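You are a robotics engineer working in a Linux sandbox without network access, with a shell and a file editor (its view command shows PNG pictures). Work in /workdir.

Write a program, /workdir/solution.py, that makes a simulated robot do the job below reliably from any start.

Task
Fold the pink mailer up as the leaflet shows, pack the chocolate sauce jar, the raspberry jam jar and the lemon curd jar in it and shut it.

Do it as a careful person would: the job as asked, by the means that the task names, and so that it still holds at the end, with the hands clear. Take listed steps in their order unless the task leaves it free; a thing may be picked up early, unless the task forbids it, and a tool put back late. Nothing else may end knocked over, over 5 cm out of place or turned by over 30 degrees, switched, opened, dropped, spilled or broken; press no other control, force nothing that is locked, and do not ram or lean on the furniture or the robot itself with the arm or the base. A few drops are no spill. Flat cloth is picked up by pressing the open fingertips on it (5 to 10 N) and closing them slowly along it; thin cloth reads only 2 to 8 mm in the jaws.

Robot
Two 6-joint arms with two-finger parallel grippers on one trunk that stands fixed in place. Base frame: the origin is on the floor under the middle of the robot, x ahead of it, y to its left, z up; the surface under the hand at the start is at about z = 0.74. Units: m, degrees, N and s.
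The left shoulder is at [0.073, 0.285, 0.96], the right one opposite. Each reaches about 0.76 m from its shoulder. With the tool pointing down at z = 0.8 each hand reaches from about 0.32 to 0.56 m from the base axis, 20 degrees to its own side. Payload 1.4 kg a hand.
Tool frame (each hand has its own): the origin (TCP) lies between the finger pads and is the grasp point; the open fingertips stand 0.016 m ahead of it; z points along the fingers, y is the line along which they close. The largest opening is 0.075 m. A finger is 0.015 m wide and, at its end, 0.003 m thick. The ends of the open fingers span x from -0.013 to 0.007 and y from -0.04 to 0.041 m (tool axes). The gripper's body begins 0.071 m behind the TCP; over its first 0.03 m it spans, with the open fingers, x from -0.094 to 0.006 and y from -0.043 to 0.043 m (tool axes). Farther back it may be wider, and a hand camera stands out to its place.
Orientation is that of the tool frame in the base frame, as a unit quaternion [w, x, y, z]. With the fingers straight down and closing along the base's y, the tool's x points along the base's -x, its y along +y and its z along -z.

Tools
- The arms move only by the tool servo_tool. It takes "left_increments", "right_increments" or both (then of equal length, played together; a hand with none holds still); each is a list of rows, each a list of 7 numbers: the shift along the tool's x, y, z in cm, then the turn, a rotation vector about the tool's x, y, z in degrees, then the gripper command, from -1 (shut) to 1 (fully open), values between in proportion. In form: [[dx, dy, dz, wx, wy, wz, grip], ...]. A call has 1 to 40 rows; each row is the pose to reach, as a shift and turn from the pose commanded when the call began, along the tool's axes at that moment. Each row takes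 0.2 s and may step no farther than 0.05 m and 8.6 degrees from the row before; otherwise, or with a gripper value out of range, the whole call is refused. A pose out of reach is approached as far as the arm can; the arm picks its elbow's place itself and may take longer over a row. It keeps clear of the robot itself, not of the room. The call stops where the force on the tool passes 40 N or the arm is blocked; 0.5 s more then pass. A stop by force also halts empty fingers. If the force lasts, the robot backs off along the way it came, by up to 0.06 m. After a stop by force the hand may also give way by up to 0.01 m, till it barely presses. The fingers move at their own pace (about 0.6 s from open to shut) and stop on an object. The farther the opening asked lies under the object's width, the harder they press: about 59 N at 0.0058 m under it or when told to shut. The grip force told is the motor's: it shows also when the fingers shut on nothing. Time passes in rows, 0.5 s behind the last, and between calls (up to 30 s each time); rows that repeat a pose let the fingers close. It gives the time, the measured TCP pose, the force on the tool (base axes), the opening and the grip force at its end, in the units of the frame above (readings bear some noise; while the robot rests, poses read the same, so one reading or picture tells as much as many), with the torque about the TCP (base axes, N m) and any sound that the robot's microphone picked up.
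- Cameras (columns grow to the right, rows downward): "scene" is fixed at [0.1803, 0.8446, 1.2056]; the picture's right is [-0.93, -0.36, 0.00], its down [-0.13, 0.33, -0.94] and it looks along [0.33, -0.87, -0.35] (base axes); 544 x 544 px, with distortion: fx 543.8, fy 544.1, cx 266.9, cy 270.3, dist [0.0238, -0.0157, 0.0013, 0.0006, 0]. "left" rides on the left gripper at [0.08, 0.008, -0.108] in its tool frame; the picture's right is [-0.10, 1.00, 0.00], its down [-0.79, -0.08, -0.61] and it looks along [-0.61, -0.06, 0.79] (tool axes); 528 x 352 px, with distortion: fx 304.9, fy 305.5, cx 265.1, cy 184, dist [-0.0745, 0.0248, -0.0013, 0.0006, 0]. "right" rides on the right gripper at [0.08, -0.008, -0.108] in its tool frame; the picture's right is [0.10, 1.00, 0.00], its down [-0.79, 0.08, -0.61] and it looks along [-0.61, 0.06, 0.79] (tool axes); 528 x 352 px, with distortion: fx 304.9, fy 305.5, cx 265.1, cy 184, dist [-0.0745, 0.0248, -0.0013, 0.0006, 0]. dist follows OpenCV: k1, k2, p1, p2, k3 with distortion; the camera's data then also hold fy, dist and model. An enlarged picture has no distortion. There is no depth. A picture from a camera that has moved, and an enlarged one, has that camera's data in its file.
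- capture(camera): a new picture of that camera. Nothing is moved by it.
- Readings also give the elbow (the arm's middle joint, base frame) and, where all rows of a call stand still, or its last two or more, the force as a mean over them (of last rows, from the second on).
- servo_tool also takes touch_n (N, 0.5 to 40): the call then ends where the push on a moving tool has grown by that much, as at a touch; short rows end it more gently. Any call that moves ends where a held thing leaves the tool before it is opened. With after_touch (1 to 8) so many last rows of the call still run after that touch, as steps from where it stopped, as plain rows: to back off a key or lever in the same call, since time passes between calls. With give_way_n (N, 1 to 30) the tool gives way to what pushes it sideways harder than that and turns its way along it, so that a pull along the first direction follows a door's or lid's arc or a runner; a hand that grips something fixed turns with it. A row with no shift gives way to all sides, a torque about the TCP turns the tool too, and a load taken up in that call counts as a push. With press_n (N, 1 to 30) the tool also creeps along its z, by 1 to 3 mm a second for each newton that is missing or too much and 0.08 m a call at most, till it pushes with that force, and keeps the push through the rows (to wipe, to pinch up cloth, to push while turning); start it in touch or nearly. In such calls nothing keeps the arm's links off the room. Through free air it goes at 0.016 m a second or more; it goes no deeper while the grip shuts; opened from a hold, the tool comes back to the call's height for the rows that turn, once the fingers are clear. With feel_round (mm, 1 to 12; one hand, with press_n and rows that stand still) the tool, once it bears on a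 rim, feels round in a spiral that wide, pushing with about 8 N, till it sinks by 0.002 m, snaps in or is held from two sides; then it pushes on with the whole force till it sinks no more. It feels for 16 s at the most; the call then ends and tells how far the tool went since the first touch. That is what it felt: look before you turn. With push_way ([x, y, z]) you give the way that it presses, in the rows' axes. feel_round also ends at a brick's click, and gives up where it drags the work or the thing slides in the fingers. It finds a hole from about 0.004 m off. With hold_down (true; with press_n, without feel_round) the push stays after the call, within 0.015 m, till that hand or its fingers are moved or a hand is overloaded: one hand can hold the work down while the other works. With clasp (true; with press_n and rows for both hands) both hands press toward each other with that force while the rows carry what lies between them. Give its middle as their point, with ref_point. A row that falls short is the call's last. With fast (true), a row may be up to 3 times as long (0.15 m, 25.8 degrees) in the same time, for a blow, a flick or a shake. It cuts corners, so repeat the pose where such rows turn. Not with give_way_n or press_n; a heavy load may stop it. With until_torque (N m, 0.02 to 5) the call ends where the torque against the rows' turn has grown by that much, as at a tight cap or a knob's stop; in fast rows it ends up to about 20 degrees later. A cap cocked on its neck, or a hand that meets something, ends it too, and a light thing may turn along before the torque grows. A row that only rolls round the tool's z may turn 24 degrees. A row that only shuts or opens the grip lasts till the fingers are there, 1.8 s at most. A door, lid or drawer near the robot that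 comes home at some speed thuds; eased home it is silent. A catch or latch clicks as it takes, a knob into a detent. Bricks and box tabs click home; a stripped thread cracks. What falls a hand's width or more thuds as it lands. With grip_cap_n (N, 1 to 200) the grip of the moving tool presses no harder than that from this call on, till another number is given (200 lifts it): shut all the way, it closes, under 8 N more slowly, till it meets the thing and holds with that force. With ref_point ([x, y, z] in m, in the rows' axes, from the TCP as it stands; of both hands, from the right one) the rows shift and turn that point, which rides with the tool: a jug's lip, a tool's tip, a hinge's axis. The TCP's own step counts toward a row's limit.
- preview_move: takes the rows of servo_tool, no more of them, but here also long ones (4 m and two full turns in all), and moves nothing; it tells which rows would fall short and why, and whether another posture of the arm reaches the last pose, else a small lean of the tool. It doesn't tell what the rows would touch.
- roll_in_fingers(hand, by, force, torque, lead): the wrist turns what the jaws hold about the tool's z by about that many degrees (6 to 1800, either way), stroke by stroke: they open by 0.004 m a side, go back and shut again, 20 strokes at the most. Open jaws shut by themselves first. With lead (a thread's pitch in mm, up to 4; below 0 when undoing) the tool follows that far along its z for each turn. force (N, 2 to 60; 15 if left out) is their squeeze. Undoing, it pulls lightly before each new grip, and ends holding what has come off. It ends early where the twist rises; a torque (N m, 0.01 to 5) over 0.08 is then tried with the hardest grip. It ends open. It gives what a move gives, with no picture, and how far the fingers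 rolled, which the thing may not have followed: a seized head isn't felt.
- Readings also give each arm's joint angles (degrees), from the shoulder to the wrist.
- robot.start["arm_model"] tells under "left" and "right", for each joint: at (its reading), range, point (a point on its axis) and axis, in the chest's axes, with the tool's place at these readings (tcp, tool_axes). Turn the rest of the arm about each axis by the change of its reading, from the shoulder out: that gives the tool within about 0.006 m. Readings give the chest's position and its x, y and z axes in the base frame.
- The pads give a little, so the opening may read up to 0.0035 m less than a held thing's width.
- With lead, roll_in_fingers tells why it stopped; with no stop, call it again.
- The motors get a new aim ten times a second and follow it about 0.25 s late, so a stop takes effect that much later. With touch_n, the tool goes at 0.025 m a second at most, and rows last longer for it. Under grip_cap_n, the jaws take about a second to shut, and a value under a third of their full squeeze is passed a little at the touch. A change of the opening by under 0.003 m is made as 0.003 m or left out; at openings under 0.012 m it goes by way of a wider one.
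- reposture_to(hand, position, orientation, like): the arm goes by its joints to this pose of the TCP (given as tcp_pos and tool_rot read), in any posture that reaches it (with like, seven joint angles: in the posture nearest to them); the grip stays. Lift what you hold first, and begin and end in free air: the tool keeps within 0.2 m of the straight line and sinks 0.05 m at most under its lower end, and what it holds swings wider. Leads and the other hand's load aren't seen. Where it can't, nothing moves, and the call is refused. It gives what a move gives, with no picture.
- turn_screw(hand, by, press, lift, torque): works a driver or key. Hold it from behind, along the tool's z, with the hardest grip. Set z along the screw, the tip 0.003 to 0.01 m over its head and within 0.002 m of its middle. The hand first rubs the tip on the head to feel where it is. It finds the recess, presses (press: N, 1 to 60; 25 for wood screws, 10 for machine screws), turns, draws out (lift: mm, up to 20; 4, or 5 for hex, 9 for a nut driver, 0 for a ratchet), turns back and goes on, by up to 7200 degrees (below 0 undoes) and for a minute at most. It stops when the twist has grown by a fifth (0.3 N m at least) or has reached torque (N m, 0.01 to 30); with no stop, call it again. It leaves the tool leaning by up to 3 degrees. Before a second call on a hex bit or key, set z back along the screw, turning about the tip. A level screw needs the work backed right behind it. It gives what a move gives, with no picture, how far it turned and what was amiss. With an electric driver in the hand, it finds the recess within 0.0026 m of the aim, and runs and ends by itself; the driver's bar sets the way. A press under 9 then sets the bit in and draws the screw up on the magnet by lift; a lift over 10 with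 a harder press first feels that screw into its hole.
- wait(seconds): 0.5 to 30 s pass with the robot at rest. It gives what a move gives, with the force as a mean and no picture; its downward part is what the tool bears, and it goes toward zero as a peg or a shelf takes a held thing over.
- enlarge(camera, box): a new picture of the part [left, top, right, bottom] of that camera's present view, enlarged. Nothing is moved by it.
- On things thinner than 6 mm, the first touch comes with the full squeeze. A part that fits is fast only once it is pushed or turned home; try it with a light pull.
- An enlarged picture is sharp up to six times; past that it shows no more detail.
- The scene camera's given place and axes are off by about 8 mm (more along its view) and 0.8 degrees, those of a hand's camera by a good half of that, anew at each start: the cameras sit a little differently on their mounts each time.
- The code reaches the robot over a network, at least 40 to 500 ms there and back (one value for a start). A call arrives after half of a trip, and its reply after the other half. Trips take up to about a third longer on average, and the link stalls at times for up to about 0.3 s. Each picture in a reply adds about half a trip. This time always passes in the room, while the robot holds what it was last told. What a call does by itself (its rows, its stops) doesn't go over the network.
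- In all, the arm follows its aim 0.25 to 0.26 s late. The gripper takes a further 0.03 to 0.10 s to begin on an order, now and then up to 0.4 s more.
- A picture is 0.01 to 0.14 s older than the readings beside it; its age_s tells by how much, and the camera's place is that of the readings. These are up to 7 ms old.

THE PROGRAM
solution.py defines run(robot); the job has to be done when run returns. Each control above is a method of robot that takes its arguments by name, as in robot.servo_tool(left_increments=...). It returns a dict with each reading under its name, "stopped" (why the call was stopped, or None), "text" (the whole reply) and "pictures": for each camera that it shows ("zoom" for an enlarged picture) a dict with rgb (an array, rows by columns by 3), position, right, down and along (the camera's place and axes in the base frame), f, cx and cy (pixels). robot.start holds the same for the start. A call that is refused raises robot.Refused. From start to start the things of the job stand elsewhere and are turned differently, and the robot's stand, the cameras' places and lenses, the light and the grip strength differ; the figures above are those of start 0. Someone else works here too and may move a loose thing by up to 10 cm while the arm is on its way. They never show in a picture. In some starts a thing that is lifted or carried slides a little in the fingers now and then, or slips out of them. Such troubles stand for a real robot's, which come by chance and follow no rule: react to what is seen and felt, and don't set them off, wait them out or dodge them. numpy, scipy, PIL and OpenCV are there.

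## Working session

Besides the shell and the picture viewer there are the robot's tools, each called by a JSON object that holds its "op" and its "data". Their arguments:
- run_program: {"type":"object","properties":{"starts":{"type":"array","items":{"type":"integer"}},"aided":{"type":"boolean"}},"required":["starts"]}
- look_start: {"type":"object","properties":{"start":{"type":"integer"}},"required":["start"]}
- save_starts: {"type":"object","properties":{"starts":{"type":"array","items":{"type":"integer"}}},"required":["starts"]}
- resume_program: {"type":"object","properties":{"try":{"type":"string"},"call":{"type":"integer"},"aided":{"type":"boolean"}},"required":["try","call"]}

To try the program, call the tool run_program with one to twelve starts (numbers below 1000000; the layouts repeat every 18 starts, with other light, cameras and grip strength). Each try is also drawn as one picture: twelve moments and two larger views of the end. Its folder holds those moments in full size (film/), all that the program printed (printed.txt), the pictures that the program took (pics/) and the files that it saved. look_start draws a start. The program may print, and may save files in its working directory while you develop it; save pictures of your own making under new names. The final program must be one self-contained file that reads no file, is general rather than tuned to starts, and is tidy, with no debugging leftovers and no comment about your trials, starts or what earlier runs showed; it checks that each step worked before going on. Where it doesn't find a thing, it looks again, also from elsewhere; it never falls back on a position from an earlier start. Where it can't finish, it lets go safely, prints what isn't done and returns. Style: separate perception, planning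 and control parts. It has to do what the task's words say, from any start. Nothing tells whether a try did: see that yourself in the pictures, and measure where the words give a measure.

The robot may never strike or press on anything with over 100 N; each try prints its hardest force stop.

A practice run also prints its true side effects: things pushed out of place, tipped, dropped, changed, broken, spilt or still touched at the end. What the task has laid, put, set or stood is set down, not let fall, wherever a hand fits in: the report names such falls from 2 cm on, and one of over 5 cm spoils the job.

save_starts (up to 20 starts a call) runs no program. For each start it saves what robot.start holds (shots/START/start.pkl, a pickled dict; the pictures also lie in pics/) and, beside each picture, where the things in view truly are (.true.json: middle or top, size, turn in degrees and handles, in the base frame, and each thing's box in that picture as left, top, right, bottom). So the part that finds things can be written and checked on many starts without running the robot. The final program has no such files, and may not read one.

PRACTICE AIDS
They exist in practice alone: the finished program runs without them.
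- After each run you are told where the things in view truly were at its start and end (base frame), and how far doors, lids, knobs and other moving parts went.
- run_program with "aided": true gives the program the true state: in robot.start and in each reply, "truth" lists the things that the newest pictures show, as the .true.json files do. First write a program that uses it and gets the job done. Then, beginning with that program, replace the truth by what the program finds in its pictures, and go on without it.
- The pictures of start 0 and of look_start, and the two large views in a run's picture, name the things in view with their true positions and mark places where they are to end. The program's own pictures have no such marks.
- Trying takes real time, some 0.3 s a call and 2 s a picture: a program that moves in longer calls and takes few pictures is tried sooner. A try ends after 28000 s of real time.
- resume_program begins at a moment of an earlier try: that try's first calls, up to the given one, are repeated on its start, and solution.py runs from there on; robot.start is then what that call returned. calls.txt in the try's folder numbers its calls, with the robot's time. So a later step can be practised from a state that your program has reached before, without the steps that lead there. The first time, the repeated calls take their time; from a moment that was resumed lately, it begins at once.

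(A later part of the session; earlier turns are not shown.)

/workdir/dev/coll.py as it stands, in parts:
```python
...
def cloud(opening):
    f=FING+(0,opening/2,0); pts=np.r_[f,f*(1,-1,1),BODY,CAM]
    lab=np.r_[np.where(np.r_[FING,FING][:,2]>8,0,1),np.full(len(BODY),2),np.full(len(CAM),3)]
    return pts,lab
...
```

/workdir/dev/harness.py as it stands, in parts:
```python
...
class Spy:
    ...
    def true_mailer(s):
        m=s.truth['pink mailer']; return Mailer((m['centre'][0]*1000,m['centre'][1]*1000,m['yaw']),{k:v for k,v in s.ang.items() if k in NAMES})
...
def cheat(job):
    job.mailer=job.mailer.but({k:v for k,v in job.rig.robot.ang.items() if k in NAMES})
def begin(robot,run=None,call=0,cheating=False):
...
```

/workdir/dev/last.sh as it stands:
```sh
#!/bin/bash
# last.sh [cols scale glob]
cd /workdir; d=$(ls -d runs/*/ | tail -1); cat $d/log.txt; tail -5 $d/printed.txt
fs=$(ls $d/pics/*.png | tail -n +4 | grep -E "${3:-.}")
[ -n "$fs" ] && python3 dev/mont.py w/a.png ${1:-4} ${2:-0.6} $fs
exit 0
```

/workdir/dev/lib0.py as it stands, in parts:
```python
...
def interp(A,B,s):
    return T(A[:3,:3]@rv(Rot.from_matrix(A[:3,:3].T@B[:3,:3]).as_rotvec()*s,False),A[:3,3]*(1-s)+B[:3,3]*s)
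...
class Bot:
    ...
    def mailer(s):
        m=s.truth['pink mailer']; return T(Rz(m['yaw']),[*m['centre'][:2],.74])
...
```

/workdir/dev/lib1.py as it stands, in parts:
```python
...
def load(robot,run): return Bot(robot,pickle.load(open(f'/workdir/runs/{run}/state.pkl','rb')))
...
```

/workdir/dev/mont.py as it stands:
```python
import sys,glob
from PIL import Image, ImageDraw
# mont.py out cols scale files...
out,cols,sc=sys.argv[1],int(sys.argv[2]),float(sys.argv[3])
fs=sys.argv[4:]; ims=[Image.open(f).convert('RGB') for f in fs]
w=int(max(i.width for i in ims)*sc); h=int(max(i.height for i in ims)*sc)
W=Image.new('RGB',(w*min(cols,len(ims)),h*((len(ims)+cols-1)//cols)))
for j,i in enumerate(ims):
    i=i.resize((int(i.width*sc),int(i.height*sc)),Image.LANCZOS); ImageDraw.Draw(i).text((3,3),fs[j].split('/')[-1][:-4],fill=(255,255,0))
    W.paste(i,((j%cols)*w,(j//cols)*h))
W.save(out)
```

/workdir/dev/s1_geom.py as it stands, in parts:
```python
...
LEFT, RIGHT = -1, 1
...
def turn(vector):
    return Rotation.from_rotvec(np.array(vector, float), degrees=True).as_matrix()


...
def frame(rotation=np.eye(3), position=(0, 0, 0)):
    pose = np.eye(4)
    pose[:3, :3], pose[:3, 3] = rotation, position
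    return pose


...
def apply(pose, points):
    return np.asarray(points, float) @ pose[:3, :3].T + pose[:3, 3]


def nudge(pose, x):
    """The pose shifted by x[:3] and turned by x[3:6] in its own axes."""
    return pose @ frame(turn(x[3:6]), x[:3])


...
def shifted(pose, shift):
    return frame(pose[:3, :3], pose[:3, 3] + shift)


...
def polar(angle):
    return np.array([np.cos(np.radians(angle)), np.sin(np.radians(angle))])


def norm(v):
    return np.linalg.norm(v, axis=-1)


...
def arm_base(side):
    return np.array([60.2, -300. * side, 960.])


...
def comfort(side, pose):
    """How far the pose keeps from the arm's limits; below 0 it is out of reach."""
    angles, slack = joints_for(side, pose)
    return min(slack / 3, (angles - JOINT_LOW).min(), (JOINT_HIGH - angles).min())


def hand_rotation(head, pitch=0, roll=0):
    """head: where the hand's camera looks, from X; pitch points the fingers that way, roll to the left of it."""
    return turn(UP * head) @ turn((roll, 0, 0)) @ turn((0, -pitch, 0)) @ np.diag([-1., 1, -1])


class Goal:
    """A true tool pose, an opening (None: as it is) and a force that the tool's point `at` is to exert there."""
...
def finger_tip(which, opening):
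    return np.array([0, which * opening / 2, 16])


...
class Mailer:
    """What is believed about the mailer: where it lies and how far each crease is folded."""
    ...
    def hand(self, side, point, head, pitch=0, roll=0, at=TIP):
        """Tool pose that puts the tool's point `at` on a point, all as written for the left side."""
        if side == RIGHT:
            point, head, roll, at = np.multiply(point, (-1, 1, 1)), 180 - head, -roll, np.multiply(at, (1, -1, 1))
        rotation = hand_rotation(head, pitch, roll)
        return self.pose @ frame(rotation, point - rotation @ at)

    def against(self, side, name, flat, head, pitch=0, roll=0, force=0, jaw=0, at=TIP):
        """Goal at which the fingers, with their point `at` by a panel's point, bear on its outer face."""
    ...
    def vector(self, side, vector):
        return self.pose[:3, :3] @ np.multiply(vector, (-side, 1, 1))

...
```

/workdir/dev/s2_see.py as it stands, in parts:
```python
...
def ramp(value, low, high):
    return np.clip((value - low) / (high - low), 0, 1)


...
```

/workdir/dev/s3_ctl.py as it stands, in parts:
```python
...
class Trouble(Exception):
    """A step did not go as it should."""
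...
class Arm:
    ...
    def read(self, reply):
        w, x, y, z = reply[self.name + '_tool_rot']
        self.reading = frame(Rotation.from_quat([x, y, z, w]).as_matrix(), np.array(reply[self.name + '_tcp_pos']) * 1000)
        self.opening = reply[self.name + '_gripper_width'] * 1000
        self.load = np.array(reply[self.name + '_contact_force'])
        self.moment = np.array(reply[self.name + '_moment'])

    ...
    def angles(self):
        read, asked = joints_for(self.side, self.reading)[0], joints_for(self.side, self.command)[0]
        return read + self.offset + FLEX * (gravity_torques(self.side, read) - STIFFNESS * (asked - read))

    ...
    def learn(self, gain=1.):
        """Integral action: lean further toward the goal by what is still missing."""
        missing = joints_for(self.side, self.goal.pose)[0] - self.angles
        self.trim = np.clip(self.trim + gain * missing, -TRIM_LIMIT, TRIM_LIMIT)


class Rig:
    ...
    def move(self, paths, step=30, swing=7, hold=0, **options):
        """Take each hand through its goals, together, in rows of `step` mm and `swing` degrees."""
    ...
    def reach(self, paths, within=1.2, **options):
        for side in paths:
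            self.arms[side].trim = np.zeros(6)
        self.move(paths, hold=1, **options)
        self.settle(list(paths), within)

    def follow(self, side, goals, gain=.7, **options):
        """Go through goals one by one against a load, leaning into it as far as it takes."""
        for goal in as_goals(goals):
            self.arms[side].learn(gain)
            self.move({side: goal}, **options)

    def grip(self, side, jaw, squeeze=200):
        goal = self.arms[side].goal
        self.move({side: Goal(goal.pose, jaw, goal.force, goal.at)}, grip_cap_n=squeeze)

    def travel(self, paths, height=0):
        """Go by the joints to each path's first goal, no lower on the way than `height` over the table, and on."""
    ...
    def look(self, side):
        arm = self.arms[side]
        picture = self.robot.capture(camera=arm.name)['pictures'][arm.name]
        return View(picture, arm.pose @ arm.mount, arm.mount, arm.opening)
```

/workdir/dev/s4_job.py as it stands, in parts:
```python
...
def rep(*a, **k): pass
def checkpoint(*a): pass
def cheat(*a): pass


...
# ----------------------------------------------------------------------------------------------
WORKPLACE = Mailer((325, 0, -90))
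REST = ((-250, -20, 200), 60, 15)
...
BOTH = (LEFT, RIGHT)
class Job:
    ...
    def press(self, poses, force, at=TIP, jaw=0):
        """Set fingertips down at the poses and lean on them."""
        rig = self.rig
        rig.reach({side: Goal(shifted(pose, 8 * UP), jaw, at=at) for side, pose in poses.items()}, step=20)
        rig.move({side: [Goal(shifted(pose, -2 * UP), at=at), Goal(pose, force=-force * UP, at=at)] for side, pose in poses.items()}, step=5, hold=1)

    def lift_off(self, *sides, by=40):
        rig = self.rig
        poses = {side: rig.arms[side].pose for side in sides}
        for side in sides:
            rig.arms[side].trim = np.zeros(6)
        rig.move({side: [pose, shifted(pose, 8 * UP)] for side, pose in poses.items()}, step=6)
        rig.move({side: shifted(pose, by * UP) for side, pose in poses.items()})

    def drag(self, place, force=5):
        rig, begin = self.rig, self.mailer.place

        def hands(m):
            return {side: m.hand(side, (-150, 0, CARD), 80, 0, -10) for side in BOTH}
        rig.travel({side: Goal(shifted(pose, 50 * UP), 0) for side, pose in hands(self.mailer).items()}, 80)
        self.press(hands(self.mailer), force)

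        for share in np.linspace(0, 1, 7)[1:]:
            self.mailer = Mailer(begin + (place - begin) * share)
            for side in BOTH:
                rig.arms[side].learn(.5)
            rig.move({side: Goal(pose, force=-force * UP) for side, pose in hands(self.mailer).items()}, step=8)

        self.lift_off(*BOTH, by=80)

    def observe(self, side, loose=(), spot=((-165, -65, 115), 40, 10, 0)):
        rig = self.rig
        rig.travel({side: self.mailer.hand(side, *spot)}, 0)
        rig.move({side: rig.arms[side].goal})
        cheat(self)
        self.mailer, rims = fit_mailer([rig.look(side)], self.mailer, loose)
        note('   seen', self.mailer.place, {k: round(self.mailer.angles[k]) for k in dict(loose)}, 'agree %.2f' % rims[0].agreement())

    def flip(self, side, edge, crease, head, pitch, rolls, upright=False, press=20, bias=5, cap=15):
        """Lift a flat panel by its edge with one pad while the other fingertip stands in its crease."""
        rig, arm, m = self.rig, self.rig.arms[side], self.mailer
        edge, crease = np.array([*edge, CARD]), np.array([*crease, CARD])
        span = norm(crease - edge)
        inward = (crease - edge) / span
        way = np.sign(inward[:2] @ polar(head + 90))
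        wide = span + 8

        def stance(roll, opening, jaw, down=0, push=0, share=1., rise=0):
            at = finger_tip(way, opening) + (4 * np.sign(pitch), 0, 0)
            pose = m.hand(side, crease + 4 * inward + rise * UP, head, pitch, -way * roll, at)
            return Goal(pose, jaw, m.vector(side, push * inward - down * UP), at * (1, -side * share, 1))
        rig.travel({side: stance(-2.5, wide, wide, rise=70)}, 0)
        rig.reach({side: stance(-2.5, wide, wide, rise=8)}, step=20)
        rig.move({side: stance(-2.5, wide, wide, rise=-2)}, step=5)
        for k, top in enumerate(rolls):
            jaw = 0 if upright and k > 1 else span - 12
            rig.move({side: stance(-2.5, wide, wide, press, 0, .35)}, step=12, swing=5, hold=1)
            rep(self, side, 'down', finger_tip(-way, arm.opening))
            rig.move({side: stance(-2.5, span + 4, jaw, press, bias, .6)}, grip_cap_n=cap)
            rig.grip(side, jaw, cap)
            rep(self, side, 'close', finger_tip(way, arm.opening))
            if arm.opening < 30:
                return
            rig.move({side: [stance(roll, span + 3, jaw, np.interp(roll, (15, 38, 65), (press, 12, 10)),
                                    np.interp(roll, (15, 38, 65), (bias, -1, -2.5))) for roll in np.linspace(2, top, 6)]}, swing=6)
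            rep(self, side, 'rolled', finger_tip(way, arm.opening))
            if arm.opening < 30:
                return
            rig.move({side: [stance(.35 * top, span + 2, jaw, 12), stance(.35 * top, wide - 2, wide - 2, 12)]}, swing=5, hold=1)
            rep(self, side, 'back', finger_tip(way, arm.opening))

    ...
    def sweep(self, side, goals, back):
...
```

View /workdir/runs/028_start9/film.png

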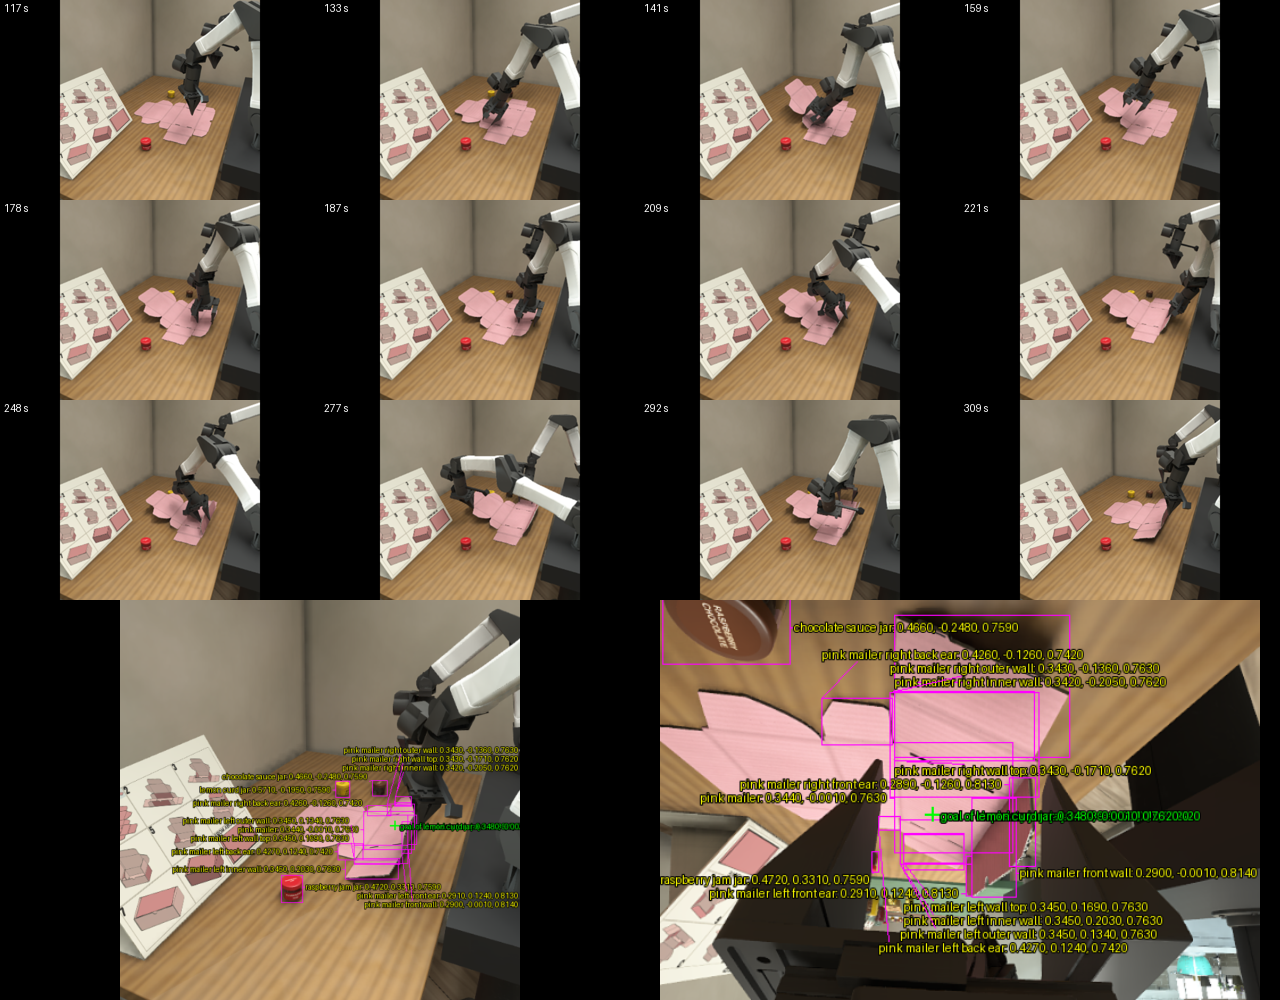

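```bash
cd /workdir
cat >> dev/coll.py <<'E'
def guard(pose,opening=0):
    P=apply(pose,cloud(opening)[0][::7]); return np.maximum(P[:,0]-155,P[:,2]-855).min()
def room(pose,opening=0):
    """margin from the leaflet"""
    P=apply(pose,cloud(opening)[0][::7]); return np.maximum(580+.3*(P[:,2]-740)-P[:,0],80-P[:,1]).min()
def rate(side,poses):
    return round(min(comfort(side,p) for p in poses)),round(min(guard(p) for p in poses)),round(min(room(p) for p in poses))
def table(f,side,xs,ys,yaws):
    for yaw in yaws:
        for y in ys: print('yaw',yaw,'y',y,' | '.join('%d: %3d %3d %3d'%(x,*rate(side,f(Mailer((x,y,yaw))))) for x in xs))
E
cat > w/t1.py <<'E'
import sys; sys.path.insert(0,'/workdir/dev')
from coll import *
print('front flip+roll')
f=lambda m:[m.hand(LEFT,(-35,-56.5,3),0,10,r,at=(4,y,16)) for r in (5,-20,-45,-66) for y in (0,33)]
table(f,LEFT,(290,320,350,380),(-60,0,60),(-45,-60,-75))
print('back flip')
f=lambda m:[m.hand(LEFT,(-114,57,3),0,14,r,at=(4,-30,16)) for r in (0,20,35)]
table(f,LEFT,(290,320,350,380),(-60,0,60),(-45,-60,-75))
print('hook')
f=lambda m:[m.hand(LEFT,(-55,56.5+185*np.cos(np.radians(a)),185*np.sin(np.radians(a))),90,0,-45) for a in (5,30,60,90,120,150)]
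table(f,LEFT,(290,320,350,380),(-60,0,60),(-45,-60,-75))
print('holder')
f=lambda m:[m.hand(RIGHT,(-50,-18,3),0,30,0),m.hand(RIGHT,(-200,0,3),0,30,0)]
table(f,RIGHT,(290,320,350,380),(-60,0,60),(-45,-60,-75))
E
python3 w/t1.py
```

```text
front flip+roll
yaw -45 y -60 290:  23 -19 207 | 320:  22 -19 177 | 350:  22   1 147 | 380:  21  31 117
yaw -45 y 0 290:  22 -19 207 | 320:  22 -19 177 | 350:  22   1 147 | 380:  22  31 117
yaw -45 y 60 290:  22 -19 207 | 320:  23 -19 177 | 350:  24   1 147 | 380:  24  31 117
yaw -60 y -60 290:  22 -19 181 | 320:  17 -12 151 | 350:   8  14 121 | 380:  -9  44  91
yaw -60 y 0 290:  24 -19 181 | 320:  21 -12 151 | 350:  10  14 121 | 380:  -3  44  91
yaw -60 y 60 290:  25 -19 181 | 320:  16 -12 151 | 350:   7  14 121 | 380:  -3  44  91
yaw -75 y -60 290:   0 -19 164 | 320: -21   8 134 | 350: -26  38 104 | 380: -28  68  78
yaw -75 y 0 290:   4 -19 164 | 320:  -6   8 134 | 350: -23  38 104 | 380: -32  68  74
yaw -75 y 60 290:   5 -19 164 | 320:  -3   8 134 | 350: -13  38 104 | 380: -33  68  74
back flip
yaw -45 y -60 290:  45 -26 263 | 320:  50  -6 233 | 350:  51  21 203 | 380:  52  51 173
yaw -45 y 0 290:  35 -26 263 | 320:  39  -6 233 | 350:  44  21 203 | 380:  49  51 173
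yaw -45 y 60 290:  23 -26 263 | 320:  28  -6 233 | 350:  32  21 203 | 380:  37  51 173
yaw -60 y -60 290:  46  10 233 | 320:  49  40 203 | 350:  53  70 173 | 380:  48 100 143
yaw -60 y 0 290:  32  10 233 | 320:  35  40 203 | 350:  40  70 173 | 380:  45 100 143
yaw -60 y 60 290:  19  10 233 | 320:  24  40 203 | 350:  29  70 173 | 380:  34 100 143
yaw -75 y -60 290:  42  50 210 | 320:  46  68 180 | 350:  44  96 150 | 380:  36 126 120
yaw -75 y 0 290:  29  50 210 | 320:  34  68 180 | 350:  39  96 150 | 380:  45 126 120
yaw -75 y 60 290:  18  50 210 | 320:  24  68 180 | 350:  29  96 150 | 380:  36 126 120
hook
yaw -45 y -60 290:   3  -2 145 | 320:   8   9 115 | 350:  12  12  85 | 380:  16  30  55
yaw -45 y 0 290:   6  -2 145 | 320:  12   9 115 | 350:  17  12  85 | 380:  21  30  55
yaw -45 y 60 290:   5  -2 145 | 320:   7   9 115 | 350:  11  12  85 | 380:  15  30  55
yaw -60 y -60 290:  21  -2  72 | 320:  25   9  42 | 350:  29  25  12 | 380:  32  44 -18
yaw -60 y 0 290:  10  -2  72 | 320:  14   9  42 | 350:  18  25  12 | 380:  23  44 -18
yaw -60 y 60 290:   0  -2  72 | 320:   5   9  42 | 350:   9  25  12 | 380:  15  44 -18
yaw -75 y -60 290:  20   4  14 | 320:  23  20 -16 | 350:  13  44 -46 | 380:   3  44 -71
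yaw -75 y 0 290:  10   4  14 | 320:  15  20 -16 | 350:  14  44 -46 | 380:   4  44 -76
yaw -75 y 60 290:   4   4  14 | 320:  10  20 -16 | 350:  12  44 -46 | 380:   2  44 -76
holder
yaw -45 y -60 290: -13 103 223 | 320: -13 133 197 | 350: -14 163 181 | 380: -14 193 169
yaw -45 y 0 290:  -4 103 175 | 320:  -5 133 164 | 350:  -6 163 163 | 380:  -7 193 137
yaw -45 y 60 290:   4 103 140 | 320:   2 133 129 | 350:   1 163 115 | 380:  -6 193 104
yaw -60 y -60 290:  -2  90 242 | 320:  -2 120 217 | 350:  -3 150 198 | 380:  -3 180 180
yaw -60 y 0 290:   8  90 207 | 320:   7 120 199 | 350:   6 150 182 | 380:   6 180 157
yaw -60 y 60 290:  18  90 181 | 320:  17 120 162 | 350:  15 150 147 | 380:  14 180 139
yaw -75 y -60 290:  10  80 266 | 320:  10 110 237 | 350:  10 140 213 | 380:  10 170 192
yaw -75 y 0 290:  23  80 241 | 320:  22 110 225 | 350:  21 140 206 | 380:  20 170 177
yaw -75 y 60 290:  35  80 221 | 320:  33 110 200 | 350:  31 140 181 | 380:  30 170 165
```

```bash
cd /workdir && cat > w/t1.py <<'E'
import sys; sys.path.insert(0,'/workdir/dev')
from coll import *
m=Mailer((328,-40,-58))
for X in (-25,25):
  for p in (0,8,16):
    print(X,p,[rate(LEFT,[m.hand(LEFT,(X,-56.5,3),0,p,r,at=(4,y,16))]) for r,y in ((3,33),(-55,33),(0,0),(-66,0))])
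for h in (0,15,30): print('hold',h,rate(RIGHT,[m.hand(RIGHT,(-50,-10,3),h,30,0)]),rate(RIGHT,[m.hand(RIGHT,(-200,0,3),h,30,0)]))
for h in (60,75,90):
  print('hook',h,[rate(LEFT,[m.hand(LEFT,(-55,56.5+185*np.cos(np.radians(a)),185*np.sin(np.radians(a))),h,0,-45)]) for a in (5,30,60,90,120,150)])
import json
for k in range(18):
    T={t['name']:t for t in json.load(open(f'/workdir/shots/{k}/pics/000_scene.true.json'))['things']} if 0 else None
    d=json.load(open(f'/workdir/shots/{k}/pics/000_scene.true.json')); T=[v for v in d.values() if isinstance(v,list)][0]
    print(k,[(t['name'][:4],int(t['centre'][0]*1000),int(t['centre'][1]*1000)) for t in sorted(T,key=lambda t:t['name']) if 'jar' in t['name'] and 'centre' in t])
E
python3 w/t1.py
```

```text
-25 0 [(26, 11, 286), (14, 94, 175), (27, 41, 254), (-6, 111, 126)]
-25 8 [(38, 0, 298), (26, 94, 187), (39, 32, 265), (14, 111, 137)]
-25 16 [(50, -8, 310), (32, 81, 201), (51, 25, 276), (21, 106, 152)]
25 0 [(9, 34, 259), (-5, 121, 148), (10, 68, 231), (-14, 137, 107)]
25 8 [(21, 26, 271), (11, 121, 160), (22, 59, 238), (0, 137, 111)]
25 16 [(33, 19, 283), (25, 107, 175), (34, 51, 250), (15, 133, 125)]
hold 0 (23, 136, 196) (-1, 224, 235)
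hold 15 (41, 140, 205) (15, 228, 241)
hold 30 (50, 147, 214) (32, 235, 244)
hook 60 [(20, 242, 1), (25, 222, 45), (38, 164, 122), (48, 136, 208), (47, 103, 279), (35, 44, 316)]
hook 75 [(38, 216, 22), (42, 196, 66), (50, 138, 143), (52, 136, 229), (38, 80, 300), (27, 23, 337)]
hook 90 [(53, 199, 43), (54, 179, 86), (55, 127, 164), (43, 127, 250), (31, 76, 321), (23, 9, 358)]
0 [('choc', 418, -403), ('lemo', 548, -350), ('rasp', 463, 165)]
1 [('choc', 517, -195), ('lemo', 612, -186), ('rasp', 444, 390)]
2 [('choc', 558, -131), ('lemo', 413, -250), ('rasp', 402, 393)]
3 [('choc', 438, -284), ('lemo', 668, -158), ('rasp', 566, 319)]
4 [('choc', 501, -276), ('lemo', 639, -221), ('rasp', 463, 165)]
5 [('choc', 579, -252), ('lemo', 363, -368), ('rasp', 323, 317)]
6 [('choc', 478, -391), ('lemo', 565, -253), ('rasp', 448, 233)]
7 [('choc', 476, -276), ('lemo', 587, -261), ('rasp', 366, 314)]
8 [('choc', 445, -166), ('lemo', 673, -127), ('rasp', 532, 355)]
9 [('choc', 465, -246), ('lemo', 571, -195), ('rasp', 472, 331)]
10 [('choc', 477, -530), ('lemo', 627, -243), ('rasp', 398, 117)]
11 [('choc', 430, -247), ('lemo', 513, -184), ('rasp', 458, 316)]
12 [('choc', 552, -286), ('lemo', 482, -317), ('rasp', 473, 301)]
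13 [('choc', 370, -360), ('lemo', 547, -295), ('rasp', 450, 220)]
14 [('choc', 583, -331), ('lemo', 492, -293), ('rasp', 507, 206)]
15 [('choc', 478, -273), ('lemo', 496, -522), ('rasp', 485, 124)]
16 [('choc', 397, -354), ('lemo', 531, -318), ('rasp', 487, 166)]
17 [('choc', 574, -261), ('lemo', 489, -231), ('rasp', 471, 467)]
```

```bash
cd /workdir && cp dev/s4_job.py dev/old_s4_v1.py && python3 - <<'E'
s=open('dev/s4_job.py').read()
head=s[:s.index('    def observe(')]
head=head.replace("WORKPLACE = Mailer((325, 0, -90))","WORKPLACE = Mailer((345, 0, -90))\nSLANTED = np.array([328, -40, -58])")
body='''    def observe(self, side, loose=(), spot=((-165, -65, 115), 40, 10, 0)):
        rig = self.rig
        rig.travel({side: self.mailer.hand(side, *spot)}, 0)
        rig.move({side: rig.arms[side].goal})
        rig.look(side)
        cheat(self)

    def withdraw(self, side, by=50):
        arm = self.rig.arms[side]
        arm.trim, pose = np.zeros(6), arm.pose
        self.rig.move({side: [pose, nudge(pose, (0, 0, -10, 0, 0, 0))]}, step=5)
        self.rig.move({side: nudge(pose, (0, 0, -by, 0, 0, 0))}, step=20)

    def jar_pose(self, side, place, height=0):
        out = np.array(place) - arm_base(side)[:2]
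        poses = [frame(hand_rotation(np.degrees(np.arctan2(out[1], out[0])), pitch), (*place, TABLE + 24 + height)) for pitch in range(10, 61, 5)]
        return next((pose for pose in poses if comfort(side, shifted(pose, 40 * UP)) > 10), poses[-1])

    def move_jar(self, side, place, target):
        rig, pose = self.rig, self.jar_pose(side, place)
        rig.travel({side: Goal(shifted(pose, 60 * UP), OPENING)}, 90)
        rig.reach({side: pose}, within=3)
        rig.grip(side, 0, 40)
        rep(self, side, 'jar')
        end = frame(turn(UP * 0) @ pose[:3, :3], (*target, pose[2, 3]))
        rig.move({side: [shifted(pose, 15 * UP), shifted(end, 15 * UP)]})
        rig.reach({side: end}, step=6, within=3)
        rig.grip(side, OPENING)
        rig.move({side: shifted(end, 80 * UP)})

    def flip(self, side, edge, crease, head, pitch, top, strokes=0, press=20, bias=5, cap=15):
        """Lift a flat panel by its edge with one pad while the other fingertip stands in its crease."""
        rig, arm, m = self.rig, self.rig.arms[side], self.mailer
        edge, crease = np.array([*edge, CARD]), np.array([*crease, CARD])
        span = norm(crease - edge)
        inward = (crease - edge) / span
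        way = np.sign(inward[:2] @ polar(head + 90))
        wide, good = span + 8, 0

        def stance(roll, opening, jaw, down=0, push=0, share=1., rise=0):
            at = finger_tip(way, opening) + (4 * np.sign(pitch), 0, 0)
            pose = m.hand(side, crease + 4 * inward + rise * UP, head, pitch, -way * roll, at)
            return Goal(pose, jaw, m.vector(side, push * inward - down * UP), at * (1, -side * share, 1))
        rig.travel({side: stance(-2.5, wide, wide, rise=90)}, 0)
        rig.reach({side: stance(-2.5, wide, wide, rise=8)}, step=20)
        rig.move({side: stance(-2.5, wide, wide, rise=-2)}, step=5)
        for _ in range(6):
            jaw = 0 if good and not strokes else span - 18
            rig.move({side: stance(-2.5, wide, wide, press, 0, .35)}, step=12, swing=5, hold=1)
            rig.move({side: stance(-2.5, span + 4, jaw, press, bias, .6)}, grip_cap_n=cap)
            rig.grip(side, jaw, cap)
            rep(self, side, 'close', finger_tip(way, arm.opening))
            grasp = arm.opening + 2
            if grasp > jaw + 10:
                rig.move({side: [stance(roll, grasp, jaw, np.interp(roll, (15, 38, 65), (press, 12, 10)),
                                        np.interp(roll, (15, 38, 65), (bias, -1, -2.5))) for roll in np.linspace(2, top, 6)]}, swing=6)
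                rep(self, side, 'rolled', finger_tip(way, arm.opening))
                good += arm.opening > jaw + 4
            if arm.opening < 20:
                return
            rig.move({side: [stance(.35 * top, grasp, jaw, 12), stance(.35 * top, wide - 2, wide - 2, 12)]}, swing=5, hold=1)
            if arm.opening < 20 or good == strokes > 0:
                return
        raise Trouble('a panel would not lift')

    def fold_front(self, top=68):
        rig, m = self.rig, self.mailer
        self.flip(LEFT, (-25, -119.3), (-25, -56.5), 0, 14, 55)

        def pinch(roll, down, jaw=0):
            return Goal(m.hand(LEFT, (-25, -56.5, 5), 0, 14, -roll, at=(4, 0, 16)), jaw, -down * UP)
        rig.move({LEFT: pinch(0, 8)}, grip_cap_n=60, hold=2)
        rep(self, LEFT, 'pinched')
        for roll in (25, 50, top):
            rig.move({LEFT: pinch(roll, 7)}, swing=5, hold=1)
            rep(self, LEFT, 'pinch rolled')
        rig.move({LEFT: [pinch(30, 6), pinch(0, 3), pinch(-6, 2)]}, swing=6)
        rig.grip(LEFT, 24)
        self.withdraw(LEFT, 90)
        self.mailer = m.but({'front': 82})
        rep(self, LEFT, 'out')

    def hold(self, side, point, head, pitch, roll=0, jaw=0, force=18):
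        pose = self.mailer.hand(side, (*point, CARD), head, pitch, roll, at=(4, 0, 16))
        self.rig.travel({side: Goal(shifted(pose, 90 * UP), jaw)}, 100)
        self.press({side: pose}, force, (4, 0, 16), jaw)
        rep(self, side, 'hold')

    def sweep(self, side, goals, back, gain=.7):
        rig = self.rig
        for k, goal in enumerate(goals + goals[-1:]):
            rig.follow(side, goal, gain, step=12)
            if k % 2 == 0 or k == len(goals): rep(self, side, 'sweep')
        rig.arms[side].trim = np.zeros(6)
        if back:
            rig.move({side: [Goal(goal.pose, goal.jaw) for goal in back]}, step=12)
            rep(self, side, 'sprung')

    def start_back(self):
        self.flip(LEFT, (-114, 115.7), (-114, 57), 0, 14, 30, 3)
        self.withdraw(LEFT, 90)
        self.mailer = self.mailer.but({'back': 18})
        rep(self, LEFT, 'out')

    def lid_goal(self, angle, force=0):
        return self.mailer.but({'back': angle, 'lid': 7 * force}).against(LEFT, 'tuck', (-62, 246), 90, 0, -45, force)

    def raise_back(self, top):
        rig, m = self.rig, self.mailer
        rest = m.angles['back']
        first = self.lid_goal(max(rest - 8, 9)).pose
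        rig.travel({LEFT: Goal(shifted(first, m.vector(LEFT, (-55, 0, 70))), 0)}, 0)
        rig.reach({LEFT: [shifted(first, m.vector(LEFT, (-45, 0, 5))), first]}, step=20, within=3)
        rep(self, LEFT, 'under')
        after = .58 * (top - 10)
        self.sweep(LEFT, [self.lid_goal(a, 1.2 * ramp(a - rest, -10, 40)) for a in np.linspace(rest + 5, top, 8)],
                   [self.lid_goal(a) for a in np.linspace(top - 10, after - 12, 7)])
        pose = rig.arms[LEFT].goal.pose
        rig.move({LEFT: shifted(pose, m.vector(LEFT, (-70, 0, 60)))})
        self.mailer = m.but({'back': after})
'''
open('dev/s4_job.py','w').write(head+body)
h=open('dev/harness.py').read()
h=h.replace("""    job.mailer=job.mailer.but({k:v for k,v in job.rig.robot.ang.items() if k in NAMES})""","""    t=job.rig.robot.true_mailer(); job.mailer=Mailer(t.place+(4.5,.4,0),{**job.mailer.angles,**t.angles})
def jar_true(job,key):
    return [np.array(t['centre'][:2])*1000+(4.5,.4) for n,t in job.rig.robot.truth.items() if key in n and 'goal' not in n][0]""")
open('dev/harness.py','w').write(h)
E
cat > solution.py <<'E'
import sys; sys.path.insert(0,'/workdir/dev')
from harness import *
def run(robot):
    job=begin(robot,'024_start9',78,True)
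    job.move_jar(RIGHT,jar_true(job,'choc'),(490,-340)); job.move_jar(RIGHT,jar_true(job,'lemon'),(560,-310))
    job.move_jar(LEFT,jar_true(job,'rasp'),(450,430))
    job.drag(SLANTED); job.rest(RIGHT); job.observe(LEFT); checkpoint(job,'slanted')
    job.fold_front(); job.observe(LEFT); checkpoint(job,'front')
    job.hold(RIGHT,(-70,-8),15,30,0,56); job.start_back(); cheat(job); checkpoint(job,'back started')
    job.raise_back(100); job.withdraw(RIGHT,90); job.observe(LEFT); checkpoint(job,'back 100')
    job.hold(RIGHT,(-200,0),20,30,0,70,20); job.raise_back(150); job.withdraw(RIGHT,90); job.observe(LEFT); checkpoint(job,'back 150')
E
```

```text
(no output)
```

{"op": "resume_program", "data": {"try": "024_start9", "call": 78, "aided": true}}

```text
start 9: the program crashed; ended at 244 s after 73 calls; force stops 0; side effects: mailer is still touched; mailer front is still touched; picture: runs/029_start9/film.png
truly, at the start (base frame, m): pink mailer middle [0.32, 0.003, 0.741], turned -96.0 degrees; chocolate sauce jar middle [0.465, -0.246, 0.759], turned 82.0 degrees; pink mailer inside top [0.324, 0.003, 0.743], turned -96.0 degrees; raspberry jam jar middle [0.472, 0.331, 0.759], turned -133.0 degrees; lemon curd jar middle [0.571, -0.195, 0.759], turned -107.0 degrees; pink mailer left outer wall middle [0.333, 0.137, 0.741], turned to -0.0 degrees (shut 90.0, open 0.0); pink mailer left wall top middle [0.337, 0.172, 0.741], turned to 0.0 degrees (shut 90.0, open 0.0); pink mailer left front ear middle [0.246, 0.136, 0.741], turned to -0.0 degrees (shut 90.0, open 0.0); pink mailer left inner wall middle [0.341, 0.206, 0.741], turned to 0.0 degrees (shut 90.0, open 0.0); pink mailer left back ear middle [0.419, 0.119, 0.741], turned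 to 0.0 degrees (shut 90.0, open 0.0); pink mailer front wall middle [0.232, 0.012, 0.741], turned to 0.0 degrees (shut 90.0, open 0.0); pink mailer back wall middle [0.407, -0.006, 0.741], turned to -0.0 degrees (shut 90.0, open 0.0); pink mailer left lid wing middle [0.505, 0.1, 0.741], turned to 0.0 degrees (shut 90.0, open 0.0); pink mailer right inner wall middle [0.299, -0.2, 0.741], turned to 0.0 degrees (shut 90.0, open 0.0); pink mailer lid middle [0.493, -0.015, 0.741], turned to -0.0 degrees (shut 90.0, open 0.0); pink mailer right wall top middle [0.302, -0.166, 0.741], turned to 0.0 degrees (shut 90.0, open 0.0)
truly, at the end (base frame, m): pink mailer middle [0.339, -0.028, 0.742], turned -66.0 degrees; chocolate sauce jar middle [0.485, -0.338, 0.759], turned 82.0 degrees; pink mailer inside top [0.342, -0.027, 0.743], turned -66.0 degrees; raspberry jam jar middle [0.444, 0.432, 0.759], turned -133.0 degrees; lemon curd jar middle [0.553, -0.311, 0.759], turned -107.0 degrees; pink mailer front wall middle [0.261, -0.063, 0.754], turned to 24.5 degrees (shut 90.0, open 0.0); pink mailer left front ear middle [0.211, 0.052, 0.754], turned to 0.1 degrees (shut 90.0, open 0.0); pink mailer left outer wall middle [0.284, 0.095, 0.742], turned to 0.8 degrees (shut 90.0, open 0.0); pink mailer right front ear middle [0.313, -0.177, 0.754], turned to 0.0 degrees (shut 90.0, open 0.0); pink mailer left wall top middle [0.269, 0.127, 0.743], turned to 0.3 degrees (shut 90.0, open 0.0); pink mailer back wall middle [0.419, 0.008, 0.742], turned to -0.2 degrees (shut 90.0, open 0.0); pink mailer right outer wall middle [0.394, -0.152, 0.742], turned to 0.8 degrees (shut 90.0, open 0.0); pink mailer left back ear middle [0.367, 0.121, 0.742], turned to 0.1 degrees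 (shut 90.0, open 0.0); pink mailer left inner wall middle [0.255, 0.158, 0.743], turned to -0.0 degrees (shut 90.0, open 0.0); pink mailer right wall top middle [0.408, -0.183, 0.742], turned to 0.1 degrees (shut 90.0, open 0.0); pink mailer right back ear middle [0.469, -0.107, 0.742], turned to 0.0 degrees (shut 90.0, open 0.0)
truly, parts that move: pink mailer left outer wall turns from 90 (shut) to 0 (open) degrees: -0 at the start, -0 to 2.5 on the way, 0.8 at the end; pink mailer left wall top turns from 90 (shut) to 0 (open) degrees: 0 at the start, 0 to 0.3 on the way, 0.3 at the end; pink mailer left front ear turns from 90 (shut) to 0 (open) degrees: -0 at the start, -0 to 0.1 on the way, 0.1 at the end; pink mailer left inner wall turns from 90 (shut) to 0 (open) degrees: 0 at the start, 0 to 0 on the way, -0 at the end; pink mailer left back ear turns from 90 (shut) to 0 (open) degrees: 0 at the start, 0 to 0.1 on the way, 0.1 at the end; pink mailer front wall turns from 90 (shut) to 0 (open) degrees: 0 at the start, -0.3 to 59.2 on the way, 24.5 at the end; pink mailer back wall turns from 90 (shut) to 0 (open) degrees: -0 at the start, -0.9 to -0 on the way, -0.2 at the end; pink mailer left lid wing turns from 90 (shut) to 0 (open) degrees: 0 at the start, 0 to 0 on the way, 0 at the end
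Traceback (most recent call last):
  File "solution.py", line 8, in run
    job.fold_front(); job.observe(LEFT); checkpoint(job,'front')
    ~~~~~~~~~~~~~~^^
  File "/workdir/dev/s4_job.py", line 153, in fold_front
    self.flip(LEFT, (-25, -119.3), (-25, -56.5), 0, 14, 55)
    ~~~~~~~~~^^^^^^^^^^^^^^^^^^^^^^^^^^^^^^^^^^^^^^^^^^^^^^
  File "/workdir/dev/s4_job.py", line 149, in flip
    raise Trouble('a panel would not lift')
s3_ctl.Trouble: a panel would not lift
```

```bash
cd /workdir && dev/last.sh 3 0.7
```

```text
#81 jar r [-259   77    8] miss [ 2 -1  0] w42/36 F [0 1 1] (389 13 -88) 
#88 jar r [-207  186    9] miss [ 0 -2  0] w42/34 F [ 0 -1  1] (389 13 -88) 
#96 jar l [-319   89    7] miss [-1  1  1] w43/34 F [0 0 0] (389 13 -88) 
== CK 118 slanted t=182.3 (338 -28 -65) 
   believed [342.5 -27.6 -65. ] 
#125 close l [-19 -65   4] miss [-2  4 -1] w50/10 F [-1 -3 23] (339 -27 -65) 
#129 close l [-19 -66   4] miss [-2  7  0] w53/15 F [ 1 -7 23] (340 -27 -65) 
#130 rolled l [-20 -48  11] miss [-1 -4 -7] w53/14 F [-1  3 14] (354 -21 -64) front:55
#134 close l [-18 -58   4] miss [-3 -1  0] w54/13 F [-1 -5 22] (347 -27 -67 tilt11) low:2 front:11 row:2
#135 rolled l [-20 -57   7] miss [-1  1  3] w39/0 F [-1  0 12] (348 -26 -67) front:16
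#139 close l [-20 -68   4] miss [-1  9  0] w54/15 F [-1 -7 21] (337 -29 -66 tilt10) low:2 front:10 row:2
#140 rolled l [-22 -63  12] miss [ 1 10 -7] w53/14 F [-1 -1 14] (338 -28 -66) front:58
#144 close l [-20 -66   4] miss [-1  8  0] w55/16 F [ 0 -7 22] (337 -29 -66 tilt13) low:2 front:13 row:2
#145 rolled l [-22 -61  10] miss [ 1  9 -6] w55/12 F [-1 -2 13] (338 -28 -66) front:58
#149 close l [-20 -65   4] miss [-1  7  0] w57/14 F [-1 -7 24] (337 -29 -66 tilt13) low:2 front:14 row:2
#150 rolled l [-22 -61   9] miss [ 1  8 -4] w56/12 F [-1 -1 14] (339 -28 -66) front:59
    self.flip(LEFT, (-25, -119.3), (-25, -56.5), 0, 14, 55)
    ~~~~~~~~~^^^^^^^^^^^^^^^^^^^^^^^^^^^^^^^^^^^^^^^^^^^^^^
  File "/workdir/dev/s4_job.py", line 149, in flip
    raise Trouble('a panel would not lift')
s3_ctl.Trouble: a panel would not lift
```

```bash
cd /workdir && python3 - <<'E'
s=open('dev/s4_job.py').read()
a=s.index("        for share in np.linspace(0, 1, 7)[1:]:"); b=s.index("        self.lift_off(*BOTH, by=80)")
s=s[:a]+'''        for share in (.2, .4, .6, .8, 1, 1, 1):
            self.mailer = Mailer(begin + (place - begin) * share)
            goals = {}
            for side, pose in hands(self.mailer).items():
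                way = (pose - rig.arms[side].pose)[:3, 3] * (1, 1, 0)
                rig.arms[side].learn(.5)
                goals[side] = Goal(pose, force=force * (.4 * way / max(norm(way), 4) - UP))
            rig.move(goals, step=8)
        rep(self, LEFT, 'dragged'); rep(self, RIGHT, 'dragged')
'''+s[b:]
a=s.index("    def flip("); b=s.index("    def fold_front(")
s=s[:a]+'''    def flip(self, side, edge, crease, head, pitch, top, strokes=0, press=20, bias=4, cap=9):
        """Lift a flat panel by its edge with one pad while the other fingertip stands in its crease."""
        rig, arm, m = self.rig, self.rig.arms[side], self.mailer
        edge, crease = np.array([*edge, CARD]), np.array([*crease, CARD])
        span = norm(crease - edge)
        inward = (crease - edge) / span
        way = np.sign(inward[:2] @ polar(head + 90))
        wide, good = min(span + 12, OPENING), 0

        def stance(roll, opening, jaw, down=0, push=0, share=1., rise=0):
            at = finger_tip(way, opening) + (4 * np.sign(pitch), 0, 0)
            pose = m.hand(side, crease + 7 * inward + rise * UP, head, pitch, -way * roll, at)
            return Goal(pose, jaw, m.vector(side, push * inward - down * UP), at * (1, -side * share, 1))

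        def rolled(roll, grasp, jaw):
            return stance(roll, grasp, jaw, np.interp(roll, (15, 38, 65), (press, 12, 10)), np.interp(roll, (15, 38, 65), (bias, -1, -2.5)))
        rig.travel({side: stance(-2.5, wide, wide, rise=90)}, 0)
        rig.reach({side: stance(-2.5, wide, wide, rise=8)}, step=20)
        rig.move({side: stance(-2.5, wide, wide, rise=-2)}, step=5)
        for _ in range(6):
            jaw = 0 if good and not strokes else span - 18
            rig.move({side: stance(-2.5, wide, wide, press, 0, .35)}, step=12, swing=5, hold=1)
            rep(self, side, 'down', finger_tip(way, arm.opening))
            rig.move({side: stance(-2.5, span + 7, jaw, press, bias, .7)}, grip_cap_n=cap)
            rig.grip(side, jaw, cap)
            rep(self, side, 'close', finger_tip(way, arm.opening))
            grasp = arm.opening + 2
            if grasp > jaw + 10:
                rig.move({side: [rolled(roll, grasp, jaw) for roll in np.linspace(2, top, 6)]}, swing=6)
                rep(self, side, 'rolled', finger_tip(way, arm.opening))
                good += arm.opening > jaw + 4
            if arm.opening < 20:
                return
            rig.move({side: [stance(.35 * top, grasp, jaw, 12), stance(.35 * top, wide - 2, wide - 2, 12)]}, swing=5, hold=1)
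            if arm.opening < 20 or good == strokes > 0:
                return
        raise Trouble('a panel would not lift')

'''+s[b:]
open('dev/s4_job.py','w').write(s)
E
sed -i "s/^    job.fold_front(); job.observe(LEFT)/    job.fold_front(); job.observe(LEFT)/" solution.py
cat > dev/last.sh <<'E'
#!/bin/bash
# last.sh [cols scale glob]
cd /workdir; d=$(ls -d runs/*/ | tail -1); cat $d/log.txt
fs=$(ls $d/pics/*.png 2>/dev/null | tail -n +4 | grep -E "${3:-.}")
[ -n "$fs" ] && python3 dev/mont.py w/a.png ${1:-4} ${2:-0.6} $fs
exit 0
E
```

```text
(no output)
```

{"op": "resume_program", "data": {"try": "024_start9", "call": 78, "aided": true}}

```text
start 9: the program crashed; ended at 212 s after 58 calls; force stops 1, the hardest at 40 N; side effects: none; picture: runs/030_start9/film.png
truly, at the start (base frame, m): pink mailer middle [0.32, 0.003, 0.741], turned -96.0 degrees; chocolate sauce jar middle [0.465, -0.246, 0.759], turned 82.0 degrees; pink mailer inside top [0.324, 0.003, 0.743], turned -96.0 degrees; raspberry jam jar middle [0.472, 0.331, 0.759], turned -133.0 degrees; lemon curd jar middle [0.571, -0.195, 0.759], turned -107.0 degrees; pink mailer left outer wall middle [0.333, 0.137, 0.741], turned to -0.0 degrees (shut 90.0, open 0.0); pink mailer left wall top middle [0.337, 0.172, 0.741], turned to 0.0 degrees (shut 90.0, open 0.0); pink mailer left front ear middle [0.246, 0.136, 0.741], turned to -0.0 degrees (shut 90.0, open 0.0); pink mailer left inner wall middle [0.341, 0.206, 0.741], turned to 0.0 degrees (shut 90.0, open 0.0); pink mailer left back ear middle [0.419, 0.119, 0.741], turned to 0.0 degrees (shut 90.0, open 0.0); pink mailer front wall middle [0.232, 0.012, 0.741], turned to 0.0 degrees (shut 90.0, open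 0.0); pink mailer back wall middle [0.407, -0.006, 0.741], turned to -0.0 degrees (shut 90.0, open 0.0); pink mailer left lid wing middle [0.505, 0.1, 0.741], turned to 0.0 degrees (shut 90.0, open 0.0); pink mailer right inner wall middle [0.299, -0.2, 0.741], turned to 0.0 degrees (shut 90.0, open 0.0); pink mailer lid middle [0.493, -0.015, 0.741], turned to -0.0 degrees (shut 90.0, open 0.0); pink mailer right wall top middle [0.302, -0.166, 0.741], turned to 0.0 degrees (shut 90.0, open 0.0)
truly, at the end (base frame, m): pink mailer middle [0.336, -0.032, 0.742], turned -64.0 degrees; chocolate sauce jar middle [0.485, -0.338, 0.759], turned 82.0 degrees; pink mailer inside top [0.339, -0.03, 0.743], turned -64.0 degrees; raspberry jam jar middle [0.444, 0.432, 0.759], turned -133.0 degrees; lemon curd jar middle [0.553, -0.312, 0.759], turned -107.0 degrees; pink mailer front wall middle [0.26, -0.069, 0.756], turned to 28.3 degrees (shut 90.0, open 0.0); pink mailer left front ear middle [0.206, 0.043, 0.756], turned to 0.0 degrees (shut 90.0, open 0.0); pink mailer left outer wall middle [0.276, 0.089, 0.742], turned to 0.4 degrees (shut 90.0, open 0.0); pink mailer right front ear middle [0.317, -0.181, 0.756], turned to 0.0 degrees (shut 90.0, open 0.0); pink mailer left wall top middle [0.26, 0.12, 0.742], turned to 0.4 degrees (shut 90.0, open 0.0); pink mailer back wall middle [0.415, 0.007, 0.742], turned to -0.1 degrees (shut 90.0, open 0.0); pink mailer right outer wall middle [0.396, -0.153, 0.742], turned to 0.1 degrees (shut 90.0, open 0.0); pink mailer left back ear middle [0.358, 0.118, 0.742], turned to 0.0 degrees (shut 90.0, open 0.0); pink mailer left inner wall middle [0.245, 0.151, 0.742], turned to -0.0 degrees (shut 90.0, open 0.0); pink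 mailer right wall top middle [0.411, -0.184, 0.742], turned to 0.2 degrees (shut 90.0, open 0.0); pink mailer right back ear middle [0.469, -0.105, 0.742], turned to 0.0 degrees (shut 90.0, open 0.0)
truly, parts that move: pink mailer left outer wall turns from 90 (shut) to 0 (open) degrees: -0 at the start, -0 to 0.4 on the way, 0.4 at the end; pink mailer left wall top turns from 90 (shut) to 0 (open) degrees: 0 at the start, 0 to 0.4 on the way, 0.4 at the end; pink mailer left front ear turns from 90 (shut) to 0 (open) degrees: -0 at the start, -0 to -0 on the way, 0 at the end; pink mailer left inner wall turns from 90 (shut) to 0 (open) degrees: 0 at the start, 0 to 0 on the way, -0 at the end; pink mailer left back ear turns from 90 (shut) to 0 (open) degrees: 0 at the start, 0 to 0 on the way, 0 at the end; pink mailer front wall turns from 90 (shut) to 0 (open) degrees: 0 at the start, 0 to 63.5 on the way, 28.3 at the end; pink mailer back wall turns from 90 (shut) to 0 (open) degrees: -0 at the start, -0.1 to -0 on the way, -0.1 at the end; pink mailer left lid wing turns from 90 (shut) to 0 (open) degrees: 0 at the start, 0 to 0 on the way, 0 at the end
Traceback (most recent call last):
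  File "solution.py", line 8, in run
    job.fold_front(); job.observe(LEFT); checkpoint(job,'front')
    ~~~~~~~~~~~~~~^^
  File "/workdir/dev/s4_job.py", line 159, in fold_front
    self.flip(LEFT, (-25, -119.3), (-25, -56.5), 0, 14, 55)
    ~~~~~~~~~^^^^^^^^^^^^^^^^^^^^^^^^^^^^^^^^^^^^^^^^^^^^^^
  File "/workdir/dev/s4_job.py", line 142, in flip
    rig.move({side: stance(-2.5, span + 7, jaw, press, bias, .7)}, grip_cap_n=cap)
    ~~~~~~~~^^^^^^^^^^^^^^^^^^^^^^^^^^^^^^^^^^^^^^^^^^^^^^^^^^^^^^^^^^^^^^^^^^^^^^
  File "/workdir/dev/s3_ctl.py", line 81, in move
    self.play({side: r[k:k + 40] for side, r in rows.items()}, options)
    ~~~~~~~~~^^^^^^^^^^^^^^^^^^^^^^^^^^^^^^^^^^^^^^^^^^^^^^^^^^^^^^^^^^
  File "/workdir/dev/s3_ctl.py", line 98, in play
    raise Trouble(reply['stopped'] or 'a pose was out of reach')
s3_ctl.Trouble: stopped in row 1 (left hand): the force on the tool passed its limit at 40 N (the readings are from after the stop); the commanded pose is now the measured one
```

```bash
cd /workdir && dev/last.sh 3 0.7
```

```text
#81 jar r [-260   75    6] miss [2 1 2] w42/37 F [0 0 0] (389 13 -88) 
#88 jar r [-206  186    8] miss [-1 -1  1] w42/33 F [1 0 1] (389 13 -88) 
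#96 jar l [-318   90    7] miss [-2  0  2] w43/33 F [-1  0  2] (389 13 -88) 
#113 dragged l [-151    0    3] miss [1 0 0] w0/44 F [-1  2  6] (337 -31 -64) 
#113 dragged r [-149    0    2] miss [-1  0  1] w0/43 F [0 0 4] (337 -31 -64) 
== CK 119 slanted t=182.8 (337 -31 -64) 
   believed [341.5 -30.6 -64. ] 
#125  > left hand OOR: row 6 (row 6: the arm would meet the robot's body; short by 0.008 m and 1.0 degrees)
#125 down l [-19 -50   5] miss [-2  1 -1] w75/0 F [ 0  3 19] (337 -31 -64) 
#127 close l [-19 -54   5] miss [-2  4 -1] w68/5 F [ 1 -2 16] (337 -31 -64) 
#128 rolled l [-20 -57   6] miss [-1  1  8] w44/0 F [1 1 6] (339 -31 -64) front:7
#130 down l [-19 -59   5] miss [-3  8 -1] w72/0 F [ 1 -1 18] (339 -31 -64) front:7
#132 close l [-18 -61   5] miss [-3  7 -1] w61/9 F [ 0 -3 16] (337 -31 -64) front:7
#133 rolled l [-20 -60   7] miss [-1 10 -2] w58/9 F [-3 -3 10] (337 -31 -64) front:64
#135 down l [-18 -59   5] miss [-3 10 -1] w75/0 F [-1 -2 18] (337 -31 -64) front:28
#136 STOP stopped in row 1 (left hand): the force on the tool passed its limit at 40 N (the readings are from after the stop); the commanded pose is now the measured one
```

```bash
cd /workdir && tail -4 runs/030_start9/calls.txt | cut -c1-600; ls runs/030_start9 runs/030_start9/film; python3 dev/mont.py w/a.png 2 1.0 $(ls runs/030_start9/film/*.png | tail -4)
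```

```text
133 205.7 s servo_tool
134 208.3 s servo_tool
135 210.0 s servo_tool
136 211.9 s servo_tool
runs/030_start9:
calls.txt
ck_119.pkl
film
film.png
log.txt
pics
printed.txt
shots.pkl
solution.py

runs/030_start9/film:
00_117s.png
01_125s.png
02_133s.png
03_141s.png
04_149s.png
05_157s.png
06_166s.png
07_176s.png
08_187s.png
09_199s.png
10_210s.png
11_212s.png
```

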